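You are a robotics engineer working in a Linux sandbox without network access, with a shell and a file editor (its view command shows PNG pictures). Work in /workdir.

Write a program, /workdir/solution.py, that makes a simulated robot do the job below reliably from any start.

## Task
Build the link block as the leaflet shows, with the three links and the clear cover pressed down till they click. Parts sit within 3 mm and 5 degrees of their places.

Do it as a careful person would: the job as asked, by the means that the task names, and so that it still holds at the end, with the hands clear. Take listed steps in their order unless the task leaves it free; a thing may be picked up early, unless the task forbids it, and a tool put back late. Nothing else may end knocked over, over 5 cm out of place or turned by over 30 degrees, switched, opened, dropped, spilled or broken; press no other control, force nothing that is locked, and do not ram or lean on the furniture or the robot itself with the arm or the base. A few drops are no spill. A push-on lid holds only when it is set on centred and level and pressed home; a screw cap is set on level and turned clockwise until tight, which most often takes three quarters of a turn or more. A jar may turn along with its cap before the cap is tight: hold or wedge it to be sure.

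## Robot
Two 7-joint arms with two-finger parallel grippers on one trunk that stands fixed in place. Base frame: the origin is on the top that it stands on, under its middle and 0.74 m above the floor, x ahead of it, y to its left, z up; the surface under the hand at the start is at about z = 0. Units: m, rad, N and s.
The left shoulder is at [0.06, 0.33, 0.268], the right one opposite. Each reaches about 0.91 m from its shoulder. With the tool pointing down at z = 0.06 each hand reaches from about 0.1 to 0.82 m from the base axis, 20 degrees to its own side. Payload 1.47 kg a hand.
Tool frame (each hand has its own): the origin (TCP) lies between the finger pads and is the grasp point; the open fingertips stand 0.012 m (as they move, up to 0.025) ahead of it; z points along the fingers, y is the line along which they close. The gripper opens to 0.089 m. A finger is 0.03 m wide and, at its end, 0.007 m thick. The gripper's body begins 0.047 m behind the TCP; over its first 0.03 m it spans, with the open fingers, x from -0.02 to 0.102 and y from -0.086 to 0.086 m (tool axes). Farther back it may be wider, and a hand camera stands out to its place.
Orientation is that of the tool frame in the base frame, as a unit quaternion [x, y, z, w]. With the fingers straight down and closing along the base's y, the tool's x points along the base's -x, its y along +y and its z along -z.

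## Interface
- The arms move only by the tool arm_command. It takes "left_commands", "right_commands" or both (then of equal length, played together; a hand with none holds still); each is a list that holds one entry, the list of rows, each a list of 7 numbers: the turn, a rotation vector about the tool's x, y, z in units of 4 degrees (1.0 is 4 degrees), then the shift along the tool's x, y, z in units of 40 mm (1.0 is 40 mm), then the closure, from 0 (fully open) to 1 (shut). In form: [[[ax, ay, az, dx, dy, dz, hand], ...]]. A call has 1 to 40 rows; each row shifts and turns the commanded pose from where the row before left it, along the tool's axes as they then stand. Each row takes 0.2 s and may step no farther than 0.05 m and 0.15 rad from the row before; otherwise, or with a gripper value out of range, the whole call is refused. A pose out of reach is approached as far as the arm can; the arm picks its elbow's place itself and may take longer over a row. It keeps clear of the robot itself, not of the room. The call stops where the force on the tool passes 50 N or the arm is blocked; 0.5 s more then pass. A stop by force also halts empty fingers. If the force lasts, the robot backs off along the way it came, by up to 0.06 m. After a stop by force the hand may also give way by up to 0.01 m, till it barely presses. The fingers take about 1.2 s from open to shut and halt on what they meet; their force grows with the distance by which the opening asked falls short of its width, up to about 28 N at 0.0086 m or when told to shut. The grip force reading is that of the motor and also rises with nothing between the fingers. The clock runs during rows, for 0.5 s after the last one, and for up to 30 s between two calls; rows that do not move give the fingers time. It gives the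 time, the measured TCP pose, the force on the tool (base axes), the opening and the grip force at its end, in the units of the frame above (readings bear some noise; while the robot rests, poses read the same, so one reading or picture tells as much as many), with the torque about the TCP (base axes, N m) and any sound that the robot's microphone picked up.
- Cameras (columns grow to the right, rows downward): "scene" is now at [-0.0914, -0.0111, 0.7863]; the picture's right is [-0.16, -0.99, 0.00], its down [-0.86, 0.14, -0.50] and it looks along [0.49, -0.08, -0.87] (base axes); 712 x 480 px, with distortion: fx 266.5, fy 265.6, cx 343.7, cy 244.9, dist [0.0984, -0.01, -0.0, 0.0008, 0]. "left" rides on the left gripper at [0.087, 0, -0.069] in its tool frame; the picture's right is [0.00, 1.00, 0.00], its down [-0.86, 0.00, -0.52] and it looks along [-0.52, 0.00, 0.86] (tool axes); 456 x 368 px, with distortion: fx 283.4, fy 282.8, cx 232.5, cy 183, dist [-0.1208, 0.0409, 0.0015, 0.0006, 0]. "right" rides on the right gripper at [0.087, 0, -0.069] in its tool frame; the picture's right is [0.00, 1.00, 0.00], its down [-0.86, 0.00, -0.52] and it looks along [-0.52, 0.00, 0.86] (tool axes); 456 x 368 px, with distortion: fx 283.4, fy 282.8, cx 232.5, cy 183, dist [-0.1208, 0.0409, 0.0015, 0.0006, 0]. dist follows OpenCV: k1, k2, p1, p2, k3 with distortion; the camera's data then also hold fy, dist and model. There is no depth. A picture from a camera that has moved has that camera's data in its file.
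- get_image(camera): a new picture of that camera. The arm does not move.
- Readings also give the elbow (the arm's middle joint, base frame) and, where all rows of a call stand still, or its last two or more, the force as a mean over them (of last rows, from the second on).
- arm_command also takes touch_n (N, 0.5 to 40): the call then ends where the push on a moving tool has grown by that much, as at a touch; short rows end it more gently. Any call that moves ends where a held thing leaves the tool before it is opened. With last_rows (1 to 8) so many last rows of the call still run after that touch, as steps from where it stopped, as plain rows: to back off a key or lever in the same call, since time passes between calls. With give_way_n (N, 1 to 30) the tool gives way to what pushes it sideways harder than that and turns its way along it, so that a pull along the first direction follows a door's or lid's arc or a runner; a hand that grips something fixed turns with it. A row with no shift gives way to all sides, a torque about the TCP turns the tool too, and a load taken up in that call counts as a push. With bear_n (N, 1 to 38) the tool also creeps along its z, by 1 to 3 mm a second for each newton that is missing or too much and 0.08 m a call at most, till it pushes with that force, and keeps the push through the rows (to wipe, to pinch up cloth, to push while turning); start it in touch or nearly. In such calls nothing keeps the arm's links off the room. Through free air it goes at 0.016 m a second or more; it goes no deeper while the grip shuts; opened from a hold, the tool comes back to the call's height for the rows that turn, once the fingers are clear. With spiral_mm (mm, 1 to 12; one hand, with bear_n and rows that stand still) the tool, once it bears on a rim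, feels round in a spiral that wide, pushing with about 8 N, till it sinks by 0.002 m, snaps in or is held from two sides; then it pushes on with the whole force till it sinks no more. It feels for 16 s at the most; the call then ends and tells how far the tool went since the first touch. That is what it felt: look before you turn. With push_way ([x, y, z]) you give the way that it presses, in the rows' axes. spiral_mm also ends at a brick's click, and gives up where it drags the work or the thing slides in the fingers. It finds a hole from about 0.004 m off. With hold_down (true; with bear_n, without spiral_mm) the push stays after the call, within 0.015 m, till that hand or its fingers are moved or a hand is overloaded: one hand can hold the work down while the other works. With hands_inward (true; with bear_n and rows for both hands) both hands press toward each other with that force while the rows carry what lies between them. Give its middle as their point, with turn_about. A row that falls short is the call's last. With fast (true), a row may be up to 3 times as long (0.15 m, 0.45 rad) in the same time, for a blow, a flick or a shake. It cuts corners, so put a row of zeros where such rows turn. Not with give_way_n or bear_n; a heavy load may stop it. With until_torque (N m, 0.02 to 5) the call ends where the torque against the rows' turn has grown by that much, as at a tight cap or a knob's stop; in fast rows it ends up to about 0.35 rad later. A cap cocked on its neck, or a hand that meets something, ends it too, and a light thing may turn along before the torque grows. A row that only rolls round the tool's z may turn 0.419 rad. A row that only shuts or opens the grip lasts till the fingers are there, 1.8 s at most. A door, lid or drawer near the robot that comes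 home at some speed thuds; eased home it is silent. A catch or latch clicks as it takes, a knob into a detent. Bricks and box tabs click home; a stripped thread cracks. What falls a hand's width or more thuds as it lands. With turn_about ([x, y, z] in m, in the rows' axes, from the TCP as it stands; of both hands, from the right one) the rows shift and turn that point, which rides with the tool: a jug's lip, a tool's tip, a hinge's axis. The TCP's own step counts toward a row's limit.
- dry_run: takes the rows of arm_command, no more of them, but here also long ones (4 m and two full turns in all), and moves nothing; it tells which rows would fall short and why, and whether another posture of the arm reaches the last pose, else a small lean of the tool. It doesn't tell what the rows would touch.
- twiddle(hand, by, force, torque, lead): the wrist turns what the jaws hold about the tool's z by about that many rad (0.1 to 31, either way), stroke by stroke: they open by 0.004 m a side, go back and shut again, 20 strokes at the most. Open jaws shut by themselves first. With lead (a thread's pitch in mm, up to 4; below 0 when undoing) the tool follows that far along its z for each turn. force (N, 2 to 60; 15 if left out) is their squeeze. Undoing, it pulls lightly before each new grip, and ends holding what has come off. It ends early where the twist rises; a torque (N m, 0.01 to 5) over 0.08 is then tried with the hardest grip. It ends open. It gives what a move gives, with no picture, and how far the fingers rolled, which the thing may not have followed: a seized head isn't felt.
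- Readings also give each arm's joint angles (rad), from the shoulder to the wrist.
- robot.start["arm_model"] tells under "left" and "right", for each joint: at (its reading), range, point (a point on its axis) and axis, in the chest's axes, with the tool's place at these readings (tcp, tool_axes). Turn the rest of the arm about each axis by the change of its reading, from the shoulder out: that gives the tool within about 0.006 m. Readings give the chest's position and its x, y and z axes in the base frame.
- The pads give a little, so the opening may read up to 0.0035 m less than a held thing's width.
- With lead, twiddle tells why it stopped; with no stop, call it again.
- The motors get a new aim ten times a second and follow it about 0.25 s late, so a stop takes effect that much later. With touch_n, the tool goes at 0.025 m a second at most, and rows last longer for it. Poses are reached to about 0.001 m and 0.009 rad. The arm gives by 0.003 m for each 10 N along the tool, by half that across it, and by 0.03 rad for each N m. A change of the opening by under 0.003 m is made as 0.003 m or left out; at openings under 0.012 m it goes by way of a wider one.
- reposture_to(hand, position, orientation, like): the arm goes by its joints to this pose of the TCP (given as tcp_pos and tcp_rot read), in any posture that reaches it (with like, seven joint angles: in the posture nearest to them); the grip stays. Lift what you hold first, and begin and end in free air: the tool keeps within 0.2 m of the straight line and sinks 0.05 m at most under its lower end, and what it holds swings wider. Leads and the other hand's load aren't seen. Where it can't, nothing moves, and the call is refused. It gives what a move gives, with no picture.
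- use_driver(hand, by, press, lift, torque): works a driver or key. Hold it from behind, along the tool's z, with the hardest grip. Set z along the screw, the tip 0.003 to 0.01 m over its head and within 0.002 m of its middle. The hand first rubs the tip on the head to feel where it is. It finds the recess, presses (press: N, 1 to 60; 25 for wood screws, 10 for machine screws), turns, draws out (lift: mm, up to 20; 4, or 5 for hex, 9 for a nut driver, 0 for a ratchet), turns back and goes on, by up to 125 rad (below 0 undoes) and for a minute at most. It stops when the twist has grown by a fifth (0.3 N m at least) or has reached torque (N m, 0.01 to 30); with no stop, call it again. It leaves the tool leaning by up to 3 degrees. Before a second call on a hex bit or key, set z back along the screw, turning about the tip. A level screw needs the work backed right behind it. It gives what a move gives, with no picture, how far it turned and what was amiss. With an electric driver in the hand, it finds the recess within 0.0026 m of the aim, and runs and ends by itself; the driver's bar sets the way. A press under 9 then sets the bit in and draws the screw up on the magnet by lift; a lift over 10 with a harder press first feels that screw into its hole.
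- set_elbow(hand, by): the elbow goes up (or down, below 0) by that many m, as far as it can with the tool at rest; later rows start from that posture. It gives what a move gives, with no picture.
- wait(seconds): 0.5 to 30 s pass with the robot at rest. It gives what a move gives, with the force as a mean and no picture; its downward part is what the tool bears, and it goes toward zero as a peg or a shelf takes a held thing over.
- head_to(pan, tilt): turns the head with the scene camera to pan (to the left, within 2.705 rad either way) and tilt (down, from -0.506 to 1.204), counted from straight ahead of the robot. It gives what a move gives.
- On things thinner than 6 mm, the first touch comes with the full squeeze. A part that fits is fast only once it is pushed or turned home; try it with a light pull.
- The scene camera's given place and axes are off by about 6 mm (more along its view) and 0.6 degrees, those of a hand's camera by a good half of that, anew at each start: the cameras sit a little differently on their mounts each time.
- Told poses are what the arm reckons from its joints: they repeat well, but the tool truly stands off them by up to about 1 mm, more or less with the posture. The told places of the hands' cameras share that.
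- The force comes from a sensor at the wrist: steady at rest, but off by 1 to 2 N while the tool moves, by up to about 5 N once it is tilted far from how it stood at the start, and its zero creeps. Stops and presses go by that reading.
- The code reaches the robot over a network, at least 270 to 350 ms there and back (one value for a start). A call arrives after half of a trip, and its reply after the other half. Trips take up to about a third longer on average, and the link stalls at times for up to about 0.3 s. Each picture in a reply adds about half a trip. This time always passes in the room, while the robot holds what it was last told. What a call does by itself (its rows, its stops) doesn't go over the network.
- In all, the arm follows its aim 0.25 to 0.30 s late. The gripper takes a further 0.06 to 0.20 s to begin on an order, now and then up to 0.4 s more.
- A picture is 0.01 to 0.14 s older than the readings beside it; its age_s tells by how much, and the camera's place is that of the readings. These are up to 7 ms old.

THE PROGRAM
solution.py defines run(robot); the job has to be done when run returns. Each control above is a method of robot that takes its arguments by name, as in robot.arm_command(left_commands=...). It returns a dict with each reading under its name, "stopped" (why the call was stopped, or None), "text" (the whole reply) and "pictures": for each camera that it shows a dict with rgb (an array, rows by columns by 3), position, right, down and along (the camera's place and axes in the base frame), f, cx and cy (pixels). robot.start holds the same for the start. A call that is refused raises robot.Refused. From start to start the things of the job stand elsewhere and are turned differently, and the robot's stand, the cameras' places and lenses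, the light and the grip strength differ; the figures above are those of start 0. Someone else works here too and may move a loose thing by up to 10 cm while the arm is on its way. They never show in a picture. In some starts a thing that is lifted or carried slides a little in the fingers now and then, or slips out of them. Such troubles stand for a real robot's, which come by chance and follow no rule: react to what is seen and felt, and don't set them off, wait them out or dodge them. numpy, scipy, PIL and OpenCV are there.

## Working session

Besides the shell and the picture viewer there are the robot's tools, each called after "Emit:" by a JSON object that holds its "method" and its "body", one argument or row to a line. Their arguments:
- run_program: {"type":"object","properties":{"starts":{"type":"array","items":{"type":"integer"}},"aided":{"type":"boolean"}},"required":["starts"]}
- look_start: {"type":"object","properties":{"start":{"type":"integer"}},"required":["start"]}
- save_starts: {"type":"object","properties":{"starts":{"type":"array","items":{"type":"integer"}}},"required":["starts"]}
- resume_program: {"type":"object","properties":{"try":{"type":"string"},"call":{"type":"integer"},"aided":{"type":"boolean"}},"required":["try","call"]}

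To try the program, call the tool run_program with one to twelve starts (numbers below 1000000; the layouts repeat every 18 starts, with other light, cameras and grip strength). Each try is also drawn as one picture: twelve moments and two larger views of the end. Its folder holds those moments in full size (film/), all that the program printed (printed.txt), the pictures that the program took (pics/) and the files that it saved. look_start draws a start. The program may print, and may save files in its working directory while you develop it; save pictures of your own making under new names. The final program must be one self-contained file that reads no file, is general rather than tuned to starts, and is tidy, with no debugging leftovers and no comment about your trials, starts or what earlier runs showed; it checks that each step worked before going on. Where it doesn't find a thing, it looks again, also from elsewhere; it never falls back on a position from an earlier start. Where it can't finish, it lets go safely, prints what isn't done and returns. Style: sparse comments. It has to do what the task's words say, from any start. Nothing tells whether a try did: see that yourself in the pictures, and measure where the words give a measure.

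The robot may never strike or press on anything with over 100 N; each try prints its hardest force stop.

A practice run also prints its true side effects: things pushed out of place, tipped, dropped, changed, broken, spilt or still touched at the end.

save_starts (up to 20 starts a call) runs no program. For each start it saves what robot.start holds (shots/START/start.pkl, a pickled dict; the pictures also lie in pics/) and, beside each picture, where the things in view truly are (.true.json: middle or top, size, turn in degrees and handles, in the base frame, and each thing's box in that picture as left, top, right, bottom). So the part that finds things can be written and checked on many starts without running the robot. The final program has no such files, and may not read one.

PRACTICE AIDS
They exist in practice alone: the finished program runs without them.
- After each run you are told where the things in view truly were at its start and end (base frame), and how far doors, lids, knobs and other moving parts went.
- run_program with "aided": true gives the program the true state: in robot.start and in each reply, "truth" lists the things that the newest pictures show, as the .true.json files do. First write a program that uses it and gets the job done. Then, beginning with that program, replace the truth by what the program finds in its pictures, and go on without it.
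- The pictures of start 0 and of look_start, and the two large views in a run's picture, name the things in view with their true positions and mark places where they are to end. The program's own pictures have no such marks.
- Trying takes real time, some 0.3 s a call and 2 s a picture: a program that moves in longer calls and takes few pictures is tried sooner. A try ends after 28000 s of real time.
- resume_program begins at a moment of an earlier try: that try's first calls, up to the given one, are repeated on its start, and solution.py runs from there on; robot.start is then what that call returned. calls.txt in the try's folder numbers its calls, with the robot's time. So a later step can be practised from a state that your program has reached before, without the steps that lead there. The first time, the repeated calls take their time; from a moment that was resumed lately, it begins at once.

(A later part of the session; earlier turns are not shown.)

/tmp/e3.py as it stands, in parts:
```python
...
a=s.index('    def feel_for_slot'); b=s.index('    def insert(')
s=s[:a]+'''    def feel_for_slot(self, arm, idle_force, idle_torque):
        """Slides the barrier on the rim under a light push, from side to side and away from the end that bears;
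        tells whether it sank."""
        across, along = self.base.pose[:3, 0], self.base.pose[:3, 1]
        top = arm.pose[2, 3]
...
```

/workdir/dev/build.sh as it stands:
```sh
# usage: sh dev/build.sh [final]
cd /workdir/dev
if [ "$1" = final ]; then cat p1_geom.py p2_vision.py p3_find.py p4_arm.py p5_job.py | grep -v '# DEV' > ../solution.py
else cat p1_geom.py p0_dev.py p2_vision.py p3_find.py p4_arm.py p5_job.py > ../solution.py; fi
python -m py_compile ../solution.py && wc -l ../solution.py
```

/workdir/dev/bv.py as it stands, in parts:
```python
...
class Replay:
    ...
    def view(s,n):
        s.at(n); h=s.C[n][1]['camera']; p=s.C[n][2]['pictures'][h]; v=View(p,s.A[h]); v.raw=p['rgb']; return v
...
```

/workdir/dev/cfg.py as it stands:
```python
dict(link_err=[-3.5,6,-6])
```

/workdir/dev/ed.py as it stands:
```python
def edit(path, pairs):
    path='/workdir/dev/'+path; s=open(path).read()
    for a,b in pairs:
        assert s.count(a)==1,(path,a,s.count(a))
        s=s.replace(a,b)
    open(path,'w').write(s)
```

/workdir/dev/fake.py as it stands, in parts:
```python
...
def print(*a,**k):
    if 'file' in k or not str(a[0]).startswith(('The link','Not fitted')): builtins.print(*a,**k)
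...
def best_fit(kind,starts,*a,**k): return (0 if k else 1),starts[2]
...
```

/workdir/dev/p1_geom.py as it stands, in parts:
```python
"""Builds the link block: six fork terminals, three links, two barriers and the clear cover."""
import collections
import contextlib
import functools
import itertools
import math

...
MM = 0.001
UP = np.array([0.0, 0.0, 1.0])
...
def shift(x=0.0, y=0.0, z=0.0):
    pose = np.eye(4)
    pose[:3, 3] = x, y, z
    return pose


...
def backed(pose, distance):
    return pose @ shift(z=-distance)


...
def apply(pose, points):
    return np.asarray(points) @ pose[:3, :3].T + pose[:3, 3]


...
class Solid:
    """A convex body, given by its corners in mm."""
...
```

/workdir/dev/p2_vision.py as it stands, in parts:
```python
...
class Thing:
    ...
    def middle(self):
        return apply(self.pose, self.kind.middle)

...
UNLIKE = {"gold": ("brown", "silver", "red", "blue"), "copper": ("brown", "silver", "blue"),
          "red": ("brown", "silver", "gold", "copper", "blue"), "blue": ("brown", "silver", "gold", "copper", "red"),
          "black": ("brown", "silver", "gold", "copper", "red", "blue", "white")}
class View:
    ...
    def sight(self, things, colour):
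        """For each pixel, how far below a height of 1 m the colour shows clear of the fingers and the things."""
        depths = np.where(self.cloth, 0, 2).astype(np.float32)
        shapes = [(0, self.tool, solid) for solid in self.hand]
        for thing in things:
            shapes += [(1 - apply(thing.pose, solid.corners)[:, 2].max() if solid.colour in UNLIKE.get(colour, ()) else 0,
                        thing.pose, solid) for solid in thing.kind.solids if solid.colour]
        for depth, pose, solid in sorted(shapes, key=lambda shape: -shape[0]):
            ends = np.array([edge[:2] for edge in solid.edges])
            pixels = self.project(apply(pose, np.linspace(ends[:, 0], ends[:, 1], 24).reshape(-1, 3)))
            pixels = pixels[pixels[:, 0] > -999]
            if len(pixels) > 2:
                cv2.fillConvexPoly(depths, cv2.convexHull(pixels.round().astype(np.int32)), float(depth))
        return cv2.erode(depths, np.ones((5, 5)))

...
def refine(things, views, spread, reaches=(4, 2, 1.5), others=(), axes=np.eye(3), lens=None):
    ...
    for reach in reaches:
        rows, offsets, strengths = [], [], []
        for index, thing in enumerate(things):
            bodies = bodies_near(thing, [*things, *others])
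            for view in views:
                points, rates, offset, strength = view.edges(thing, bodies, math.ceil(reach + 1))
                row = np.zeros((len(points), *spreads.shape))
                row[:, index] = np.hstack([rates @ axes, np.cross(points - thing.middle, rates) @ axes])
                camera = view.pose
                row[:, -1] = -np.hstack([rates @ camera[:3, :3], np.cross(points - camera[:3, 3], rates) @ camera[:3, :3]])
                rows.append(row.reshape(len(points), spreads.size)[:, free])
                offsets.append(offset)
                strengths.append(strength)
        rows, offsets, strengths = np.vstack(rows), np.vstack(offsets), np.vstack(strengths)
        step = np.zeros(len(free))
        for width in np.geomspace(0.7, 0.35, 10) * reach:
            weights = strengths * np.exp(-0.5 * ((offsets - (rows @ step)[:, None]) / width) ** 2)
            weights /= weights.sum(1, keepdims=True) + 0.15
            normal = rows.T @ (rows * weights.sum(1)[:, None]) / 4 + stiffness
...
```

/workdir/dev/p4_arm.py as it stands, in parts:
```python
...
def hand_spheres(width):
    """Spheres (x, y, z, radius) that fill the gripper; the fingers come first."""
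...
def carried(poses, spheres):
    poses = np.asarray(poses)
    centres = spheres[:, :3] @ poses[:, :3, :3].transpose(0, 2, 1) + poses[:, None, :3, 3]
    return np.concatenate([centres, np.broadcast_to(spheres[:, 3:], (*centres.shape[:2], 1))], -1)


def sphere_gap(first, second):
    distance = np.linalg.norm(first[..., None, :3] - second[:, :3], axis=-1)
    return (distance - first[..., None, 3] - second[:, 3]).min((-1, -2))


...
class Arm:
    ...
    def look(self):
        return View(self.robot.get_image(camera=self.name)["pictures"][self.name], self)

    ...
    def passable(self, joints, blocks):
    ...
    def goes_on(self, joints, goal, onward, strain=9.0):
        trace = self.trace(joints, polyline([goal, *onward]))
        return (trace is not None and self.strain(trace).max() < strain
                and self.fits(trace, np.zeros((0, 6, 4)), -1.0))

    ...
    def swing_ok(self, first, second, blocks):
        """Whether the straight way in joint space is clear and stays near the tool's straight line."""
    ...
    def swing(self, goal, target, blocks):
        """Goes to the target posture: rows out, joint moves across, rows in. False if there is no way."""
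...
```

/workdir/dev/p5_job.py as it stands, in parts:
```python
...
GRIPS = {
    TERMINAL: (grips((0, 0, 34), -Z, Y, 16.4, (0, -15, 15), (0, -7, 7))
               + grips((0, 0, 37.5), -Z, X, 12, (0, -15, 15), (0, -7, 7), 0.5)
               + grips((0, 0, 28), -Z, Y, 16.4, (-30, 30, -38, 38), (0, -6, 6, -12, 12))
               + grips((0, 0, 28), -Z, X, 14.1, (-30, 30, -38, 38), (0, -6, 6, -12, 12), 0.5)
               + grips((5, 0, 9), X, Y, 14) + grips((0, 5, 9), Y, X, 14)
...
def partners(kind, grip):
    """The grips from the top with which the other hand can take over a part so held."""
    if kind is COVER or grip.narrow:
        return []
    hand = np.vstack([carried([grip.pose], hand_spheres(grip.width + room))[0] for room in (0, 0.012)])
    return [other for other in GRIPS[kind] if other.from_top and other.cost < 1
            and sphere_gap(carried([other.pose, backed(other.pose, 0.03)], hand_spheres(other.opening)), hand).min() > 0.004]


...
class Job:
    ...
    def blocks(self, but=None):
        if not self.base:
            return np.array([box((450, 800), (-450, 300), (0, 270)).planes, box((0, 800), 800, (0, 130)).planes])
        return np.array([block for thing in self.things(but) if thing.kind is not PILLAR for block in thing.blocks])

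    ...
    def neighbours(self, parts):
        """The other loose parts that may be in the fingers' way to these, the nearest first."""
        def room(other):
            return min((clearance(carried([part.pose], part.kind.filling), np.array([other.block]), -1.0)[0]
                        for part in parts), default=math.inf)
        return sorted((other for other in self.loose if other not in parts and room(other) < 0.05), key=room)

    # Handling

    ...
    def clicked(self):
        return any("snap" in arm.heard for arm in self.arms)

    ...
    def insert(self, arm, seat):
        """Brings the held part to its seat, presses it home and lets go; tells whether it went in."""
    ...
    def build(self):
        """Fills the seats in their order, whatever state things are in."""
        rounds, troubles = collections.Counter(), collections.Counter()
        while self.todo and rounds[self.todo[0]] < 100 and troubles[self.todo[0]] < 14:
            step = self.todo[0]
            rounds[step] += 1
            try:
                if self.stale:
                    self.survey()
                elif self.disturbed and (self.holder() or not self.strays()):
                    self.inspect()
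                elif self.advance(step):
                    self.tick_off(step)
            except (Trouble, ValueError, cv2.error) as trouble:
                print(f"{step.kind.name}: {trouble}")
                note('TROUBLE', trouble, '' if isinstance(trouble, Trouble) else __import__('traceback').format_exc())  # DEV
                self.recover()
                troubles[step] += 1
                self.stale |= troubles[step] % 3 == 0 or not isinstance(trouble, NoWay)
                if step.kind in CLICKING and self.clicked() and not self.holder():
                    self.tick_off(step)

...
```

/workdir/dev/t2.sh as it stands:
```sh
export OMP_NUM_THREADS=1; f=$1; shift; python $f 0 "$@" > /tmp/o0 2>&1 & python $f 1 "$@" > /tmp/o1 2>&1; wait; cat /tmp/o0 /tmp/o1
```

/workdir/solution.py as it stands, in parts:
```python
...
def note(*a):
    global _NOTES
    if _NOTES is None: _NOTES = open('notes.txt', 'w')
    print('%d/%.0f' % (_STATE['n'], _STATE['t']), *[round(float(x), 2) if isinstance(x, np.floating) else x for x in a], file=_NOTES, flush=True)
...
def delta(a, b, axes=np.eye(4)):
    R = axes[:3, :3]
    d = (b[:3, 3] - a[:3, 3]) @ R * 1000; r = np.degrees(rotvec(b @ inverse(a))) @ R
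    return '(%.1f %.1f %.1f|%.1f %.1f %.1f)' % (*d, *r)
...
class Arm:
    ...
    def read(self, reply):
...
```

```bash
cd /workdir; for s in 908 914; do sed -n '/take link/,/take barrier/p' runs/028_start$s/notes.txt | grep -vE "^\S+ +(above|seated|part|grip) " | sed 's/np.float64//g' | cut -c1-170; echo; done; echo "dict()" > dev/cfg.py
```

```text
152/353 take link left T14+ [386.  75.  23.]
162/381   base (1.7 -0.8 0.0|0.0 0.0 0.1) 0.68
165/387   touch 1.1 (0.3 -0.0 1.1|0.1 0.1 0.4) [-0.9  0.1  1.4]
166/389   press 0.6 [-4.   8.2 21.7] 
170/396   again 3.2 (-0.2 3.5 -3.8|0.1 0.2 -0.2) [-5.3 10.9 22.9] snap
180/414   examined link 3 1.41 ('(0.5 0.7 0.0|-0.0 -0.0 0.0)', [371.0, 337.0, 7.0], [-1.0, 0.0, 0.0])
180/414 take link left S62- [371. 337.   7.]
187/430 meeting cost 1.71 grip T14+/-15 [360.   0. 140.] [0.0, -0.71, -0.71]
192/440   offered (0.3 1.1 1.6|1.4 -0.6 0.3) 1.33
201/457   base (-1.7 1.2 0.0|0.0 0.0 -0.1) 0.61
204/464   touch -1.7 (1.0 0.4 -1.6|-0.5 0.1 0.1) [ 0.1 -1.8  6. ]
205/466   press -1.7 [-4.2 -5.  23.9] 
209/472   again 3.2 (1.0 -2.2 -4.1|-0.3 0.0 0.0) [-3.  -4.6 21.3] 
213/478   again -3.2 (0.5 3.4 -4.3|-0.5 -0.1 -0.0) [-2.2 -6.3 22.8] 
217/484   again 6.4 (0.7 -5.1 -4.2|-0.3 -0.2 -0.0) [-1.7 -5.7 20.4] 
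221/490   again -6.4 (0.7 7.4 -3.9|-0.3 -0.2 -0.0) [-1.6 -5.  20.4] snap
231/509   examined link 3 1.41 ('(0.4 0.2 0.0|-0.0 0.0 -0.1)', [463.0, 134.0, 7.0], [-1.0, 0.0, 0.0])
231/509 take link left S62+ [463. 134.   7.]
238/527 meeting cost 1.23 grip T14+ [360.   0. 140.] [0.0, -0.71, -0.71]
243/541   offered (0.8 -1.0 -1.2|0.7 -0.4 -0.5) 1.03
252/557   base (-0.4 -0.5 0.0|0.0 0.0 -0.0) 0.63
255/564   touch 2.2 (0.6 0.3 2.2|-0.1 -0.1 0.0) [ 0.7 -0.5  0.8]
256/566   press 1.5 [-3.9 -3.7 20. ] 
260/572   again 3.2 (0.9 -4.7 -3.7|-0.3 -0.1 -0.1) [-4.3 -6.9 21.8] snap
263/577 take barrier right T4+ [ 312. -447.   41.]

206/504 take link left T14+ [386. 125.  23.]
216/536   base (1.7 -0.9 0.0|0.0 0.0 0.0) 0.64
219/542   touch 1.2 (0.1 -0.2 1.2|-0.3 0.1 -0.3) [0.2 0.4 1.5]
220/544   press 0.9 [-6.6  2.5 21. ] snap
229/566   examined link 3 1.44 ('(-0.3 0.6 0.0|-0.0 0.0 -0.8)', [455.0, 226.0, 7.0], [-1.0, 0.0, 0.0])
229/566 take link left S44+ [455. 226.   7.]
236/586 meeting cost 1.55 grip T14+ [360. 150. 140.] [0.0, -0.71, -0.7]
241/601   offered (0.6 0.1 -1.6|0.7 0.2 -0.1) 1.12
250/618   base (-1.5 1.1 0.0|0.0 0.0 -0.0) 0.56
253/624   touch 6.0 (0.6 0.7 6.0|-0.0 0.0 0.3) [ 0.2 -0.5  1.3]
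254/626   press 5.6 [-3.3 -6.1 22.2] 
258/632   again 3.2 (-1.6 2.6 -4.0|0.1 0.0 0.2) [-1.7 -4.3 19.5] 
262/638   again -3.2 (-1.6 -3.6 -4.0|0.1 -0.3 -0.4) [-0.6 -5.6 20.7] 
266/644   again 6.4 (-0.5 7.1 -3.8|-0.1 0.1 -0.4) [-3.3 -5.8 22. ] snap
278/670   examined link 3 1.34 ('(-0.2 -0.1 0.0|0.0 -0.0 0.1)', [187.0, 383.0, 7.0], [-1.0, 0.0, 0.0])
278/670 take link left S44+/15 [187. 383.   7.]
285/686 meeting cost 1.61 grip T14+ [360. 150. 140.] [0.0, -0.61, -0.79]
286/689 TROUBLE the left hand did not get where it should: stopped in row 9 (left hand): the held thing left the tool; the commanded pose is now the measured one 
311/743   base (0.8 -0.4 0.0|0.0 0.0 -0.2) 0.65
311/743 survey [('l?', (1.31), [219.0, 339.0, 16.0], 114), ('b', (1.58), [307.0, -438.0, 41.0], 0), ('b', (1.56), [311.0, -350.0, 42.0], 2), ('c?', (1.58), [412.0, -361.0
317/780 inspect 3
317/780   base (-0.9 0.4 0.0|0.0 0.0 0.2) 0.67
324/802   examined link 3 1.48 ('(-0.1 -0.9 -1.5|3.6 -1.3 0.2)', [219.0, 339.0, 15.0], [-0.93, -0.13, -0.35])
324/802 take link left S62+/15 [219. 339.  15.]
331/822 meeting cost 1.57 grip T14+ [360. 150. 140.] [0.0, -0.61, -0.79]
336/834   offered (0.4 -1.2 -2.1|1.1 -1.6 0.7) 1.38
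345/852   base (-0.0 -0.1 0.0|0.0 0.0 0.0) 0.58
348/859   touch 0.7 (0.9 0.2 0.8|-0.4 -0.2 0.0) [-0.2 -0.7  1.5]
349/861   press -0.2 [-4.  -6.4 21.6] 
353/867   again 3.2 (-0.9 3.0 -4.2|0.1 0.3 0.2) [-3.3 -6.2 21.8] 
357/873   again -3.2 (-0.3 -4.7 -3.8|-0.0 -0.1 0.2) [-6.7 -5.3 21.7] snap
360/877 take barrier right T4- [ 307. -438.   41.]
```

```bash
cd /workdir && cat > /tmp/e.py <<'EOF'
import sys; sys.path.insert(0,'dev')
from ed import edit
edit('p5_job.py',[("except (Trouble, ValueError, cv2.error) as trouble:","except Exception as trouble:")])
EOF
python /tmp/e.py; sh dev/build.sh final; cp solution.py tmp/final.py; sh dev/build.sh; python - <<'EOF'
import re,collections,ast
s=open('/workdir/tmp/final.py').read()
print([w for w in ('HOOK','DROP','DUMP','CFG','note(','_STATE','delta(','.tag','.score','DEV') if w in s])
t=ast.parse(s)
names=collections.Counter(re.findall(r'[A-Za-z_]\w*',s))
defs=[n.name for n in ast.walk(t) if isinstance(n,(ast.FunctionDef,ast.ClassDef))]
print('unused defs',[d for d in defs if names[d]<2])
print('once',[n for n,c in names.items() if c==1 and (n.isupper() or re.search(r'self\.'+n+r'\b',s))])
for f in ast.walk(t):
    if isinstance(f,ast.FunctionDef):
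        st={n.id for n in ast.walk(f) if isinstance(n,ast.Name) and isinstance(n.ctx,ast.Store)}|{a.arg for a in f.args.args}
        ld={n.id for n in ast.walk(f) if isinstance(n,ast.Name) and isinstance(n.ctx,ast.Load)}
        if st-ld-{'_','self'}: print(f.name,st-ld)
print(max(map(len,s.split('\n'))), sum(len(l)>120 for l in s.split('\n')), len(s.split('\n')))
print([l.strip() for l in s.split('\n') if '#' in l])
EOF
(time sh dev/t2.sh dev/fake.py) 2>&1 | tail -8 | cut -c1-200
```

```text
1947 ../solution.py
2033 ../solution.py
['.score']
unused defs []
once ['INTER_LINEAR', 'DIST_L2']
seat_way {'kind'}
hand_over {'_', 'score'}
127 8 1948
['# ---------------------------------------------------------------- poses', '# ---------------------------------------------------------------- shapes', '# ---------------------------------------------------------------- the things', '# ---------------------------------------------------------------- pictures', "# The colours against which a part's colour stands out.", '# ---------------------------------------------------------------- finding things', '# Where each sort of thing has a colour (weights above 0) and where it has not.', '# The ways in which each can rest: its tilt, how far it is sunk into a board, and the turn after which it looks alike.', '# ---------------------------------------------------------------- arms', 'SAG = 0.008  # how far a load may slide down between the fingers', '# Travel', '# ---------------------------------------------------------------- grips', "# The leaflet's parts in its order, placed in the base's frame; the label is on the -y side.", '# ---------------------------------------------------------------- the job', '# Getting about', '# Seeing', '# Choosing', '# Handling']
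11 cpu 18 sim 444 swings 7 OK lL:S62- cR:T27+/-45 cR:T27- []
13 cpu 19 sim 474 swings 5 OK lL:S44+ cR:B2+/35 cR:T27+/-55 cR:T27- []
15 cpu 11 sim 441 swings 6 OK lL:S62- lL:S44- cR:T27+/-45 cR:T27- []
17 cpu 20 sim 465 swings 10 OK lL:S62+ cR:B2-/-35 cR:T27+/-55 cR:T27+ []

real	2m32.802s
user	4m50.714s
sys	0m0.478s
```

```bash
cd /workdir && awk 'length>120 {print FILENAME": "$0}' dev/p[1-5]*.py | grep -v "# DEV"; grep -n "seat_way" dev/*.py | cut -c1-170
```

```text
dev/p2_vision.py:     solids = [Solid(apply(step.pose, solid.corners) / MM, solid.colour) for step in fitted for solid in step.kind.solids]
dev/p2_vision.py:             shapes += [(1 - apply(thing.pose, solid.corners)[:, 2].max() if solid.colour in UNLIKE.get(colour, ()) else 0,
dev/p2_vision.py:         strength = peak * middle ** 2 / (middle ** 2 + faint ** 2) * np.sqrt(middle / (middle.max(1, keepdims=True) + 1e-6))
dev/p2_vision.py:                 row[:, -1] = -np.hstack([rates @ camera[:3, :3], np.cross(points - camera[:3, 3], rates) @ camera[:3, :3]])
dev/p4_arm.py:             if self.goes_on(target, goal, onward) and self.passable(target, blocks) and self.swing(goal, target, blocks):
dev/p5_job.py:             and sphere_gap(carried([other.pose, backed(other.pose, 0.03)], hand_spheres(other.opening)), hand).min() > 0.004]
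dev/p5_job.py:             slid = [shift(*way * distance) @ part.pose for way in (-UP, giver.pose[:3, 2]) for distance in (0, 0.004, 0.008)]
dev/p5_job.py:                 if not arm.held and abs(posture - arm.joints).max() > 0.1 and arm.swing_ok(arm.joints, posture, self.blocks()):
dev/exp4.py:17:            place = j.seat_way(arm, arm.grip, BARRIER, step.pose)[1]
dev/p5_job.py:416:    def seat_way(self, arm, grip, kind, seat):
dev/p5_job.py:438:            return min(4.0, self.seat_way(arm, grip, kind, seat)[0])
dev/p5_job.py:555:            cost = grip.cost + self.seat_way(taker, grip, kind, seat)[0]
dev/p5_job.py:785:        place = self.seat_way(arm, arm.grip, kind, seat)[1] if wanted else None
```

```bash
cd /workdir && cat > /tmp/e.py <<'EOF'
import sys; sys.path.insert(0,'dev')
from ed import edit
edit('p2_vision.py',[
("""    solids = [Solid(apply(step.pose, solid.corners) / MM, solid.colour) for step in fitted for solid in step.kind.solids]
""","""    solids = [Solid(apply(step.pose, solid.corners) / MM, solid.colour)
              for step in fitted for solid in step.kind.solids]
"""),
("""        for thing in things:
            shapes += [(1 - apply(thing.pose, solid.corners)[:, 2].max() if solid.colour in UNLIKE.get(colour, ()) else 0,
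                        thing.pose, solid) for solid in thing.kind.solids if solid.colour]
""","""        unlike = UNLIKE.get(colour, ())
        for thing in things:
            shapes += [(1 - apply(thing.pose, solid.corners)[:, 2].max() if solid.colour in unlike else 0,
                        thing.pose, solid) for solid in thing.kind.solids if solid.colour]
"""),
("""        strength = peak * middle ** 2 / (middle ** 2 + faint ** 2) * np.sqrt(middle / (middle.max(1, keepdims=True) + 1e-6))
""","""        share = middle / (middle.max(1, keepdims=True) + 1e-6)
        strength = peak * middle ** 2 / (middle ** 2 + faint ** 2) * np.sqrt(share)
"""),
("""                camera = view.pose
                row[:, -1] = -np.hstack([rates @ camera[:3, :3], np.cross(points - camera[:3, 3], rates) @ camera[:3, :3]])
""","""                camera, eye = view.pose[:3, :3], view.pose[:3, 3]
                row[:, -1] = -np.hstack([rates @ camera, np.cross(points - eye, rates) @ camera])
""")])
edit('p4_arm.py',[
("""            if self.goes_on(target, goal, onward) and self.passable(target, blocks) and self.swing(goal, target, blocks):
""","""            if (self.goes_on(target, goal, onward) and self.passable(target, blocks)
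                    and self.swing(goal, target, blocks)):
""")])
edit('p5_job.py',[
("""    return [other for other in GRIPS[kind] if other.from_top and other.cost < 1
            and sphere_gap(carried([other.pose, backed(other.pose, 0.03)], hand_spheres(other.opening)), hand).min() > 0.004]
""","""
    def room(other):
        return sphere_gap(carried([other.pose, backed(other.pose, 0.03)], hand_spheres(other.opening)), hand).min()

    return [other for other in GRIPS[kind] if other.from_top and other.cost < 1 and room(other) > 0.004]
"""),
("hand_spheres(grip.width + room))[0] for room in (0, 0.012)])","hand_spheres(grip.width + extra))[0] for extra in (0, 0.012)])"),
("""            slid = [shift(*way * distance) @ part.pose for way in (-UP, giver.pose[:3, 2]) for distance in (0, 0.004, 0.008)]
            score, pose = best_fit(kind, slid[1:], [taker.look(), giver.look()], (1.5, 1.5, 1.5, 1, 1, 1), ())
            note('  offered', delta(part.pose, pose, tool), round(score, 2))  # DEV
""","""            slid = [shift(*way * slide) @ part.pose for way in (-UP, giver.pose[:3, 2]) for slide in (0.004, 0.008)]
            pose = best_fit(kind, [part.pose, *slid], [taker.look(), giver.look()], (1.5, 1.5, 1.5, 1, 1, 1), ())[1]
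            note('  offered', delta(part.pose, pose, tool))  # DEV
"""),
("""                if not arm.held and abs(posture - arm.joints).max() > 0.1 and arm.swing_ok(arm.joints, posture, self.blocks()):
""","""                if (not arm.held and abs(posture - arm.joints).max() > 0.1
                        and arm.swing_ok(arm.joints, posture, self.blocks())):
"""),
("def seat_way(self, arm, grip, kind, seat):","def seat_way(self, arm, grip, seat):"),
("self.seat_way(arm, grip, kind, seat)","self.seat_way(arm, grip, seat)"),
("self.seat_way(taker, grip, kind, seat)","self.seat_way(taker, grip, seat)"),
("self.seat_way(arm, arm.grip, kind, seat)","self.seat_way(arm, arm.grip, seat)"),
])
edit('p1_geom.py',[('''"""Builds the link block: six fork terminals, three links, two barriers and the clear cover."""
''','''"""Builds the link block: six fork terminals, three links, two barriers and the clear cover.

The hands' cameras find each thing by fitting its shape to the pictures. Parts that lie are stood up or passed from
hand to hand. A step counts as done only when the part shows in its seat or has clicked.
"""
''')])
EOF
python /tmp/e.py; sh dev/build.sh; sh dev/t2.sh dev/fake.py 2>&1 | awk '{print $1,$8}' | tr '\n' ' '; sh dev/t2.sh dev/mc2.py "range(30)" "[2,4,5,6,7,8,9,10]" 2>&1 | tail -4 | cut -c1-200; cp -r dev dev_bak029
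```

```text
2045 ../solution.py
0 OK 2 OK 4 OK 6 OK 8 OK 10 OK 12 OK 14 OK 16 OK 1 OK 3 OK 5 OK 7 OK 9 OK 11 OK 13 OK 15 OK 17 OK 
Still running in the background as job /tmp/bash_jobs.1000/4041558ea0c2 (pid 9358).
```

```bash
cd /workdir && tail -5 /tmp/bash_jobs.1000/4041558ea0c2/stdout | cut -c1-220; cat dev/cfg.py
```

```text
2045 ../solution.py
0 OK 2 OK 4 OK 6 OK 8 OK 10 OK 12 OK 14 OK 16 OK 1 OK 3 OK 5 OK 7 OK 9 OK 11 OK 13 OK 15 OK 17 OK FAIL 23 L0 k8 link mid [59, -3, 46] up [-0.2, 0.0, 1.0] cpu 28 lR:S44-n[3, 0, 24] lR:T14- bR:T4+ bR:T4- cR:T27-/55 cR:T27+
FAIL 25 L9 k4 terminal mid [46, -12, 36] up [0.0, -1.0, 0.0] cpu 16 tR:S14+ tL:T16+ tL:T16+ lL:T14+ lL:T14+ lL:B3-/-15 lR:T14+ bR:T4+/-15 bR:S68-n[-4, 0, 29] bR:T4+ cR: 
FAIL 27 L0 k8 link mid [90, -78, 9] up [-0.9, 0.0, 0.4] cpu 11 lR:S44+n[-13, 0, 16] lR:T14+ bR:T4+ bR:T4- cR:T27-/55 cR:T27- 
FAIL 29 L16 k2 terminal mid [56, -33, 35] up [1.0, -0.1, -0.0] cpu 14 tR:S14+/-30 tL:T16+/-15 tR:T16- tR:T16+ tL:T16+ lL:T14+ lR:S62+/15 lL:T14+ lR:S62+/-15 lL:T14+ bR:T4 [(1634, 'left', [1.46, 0.04, 
dict()
```

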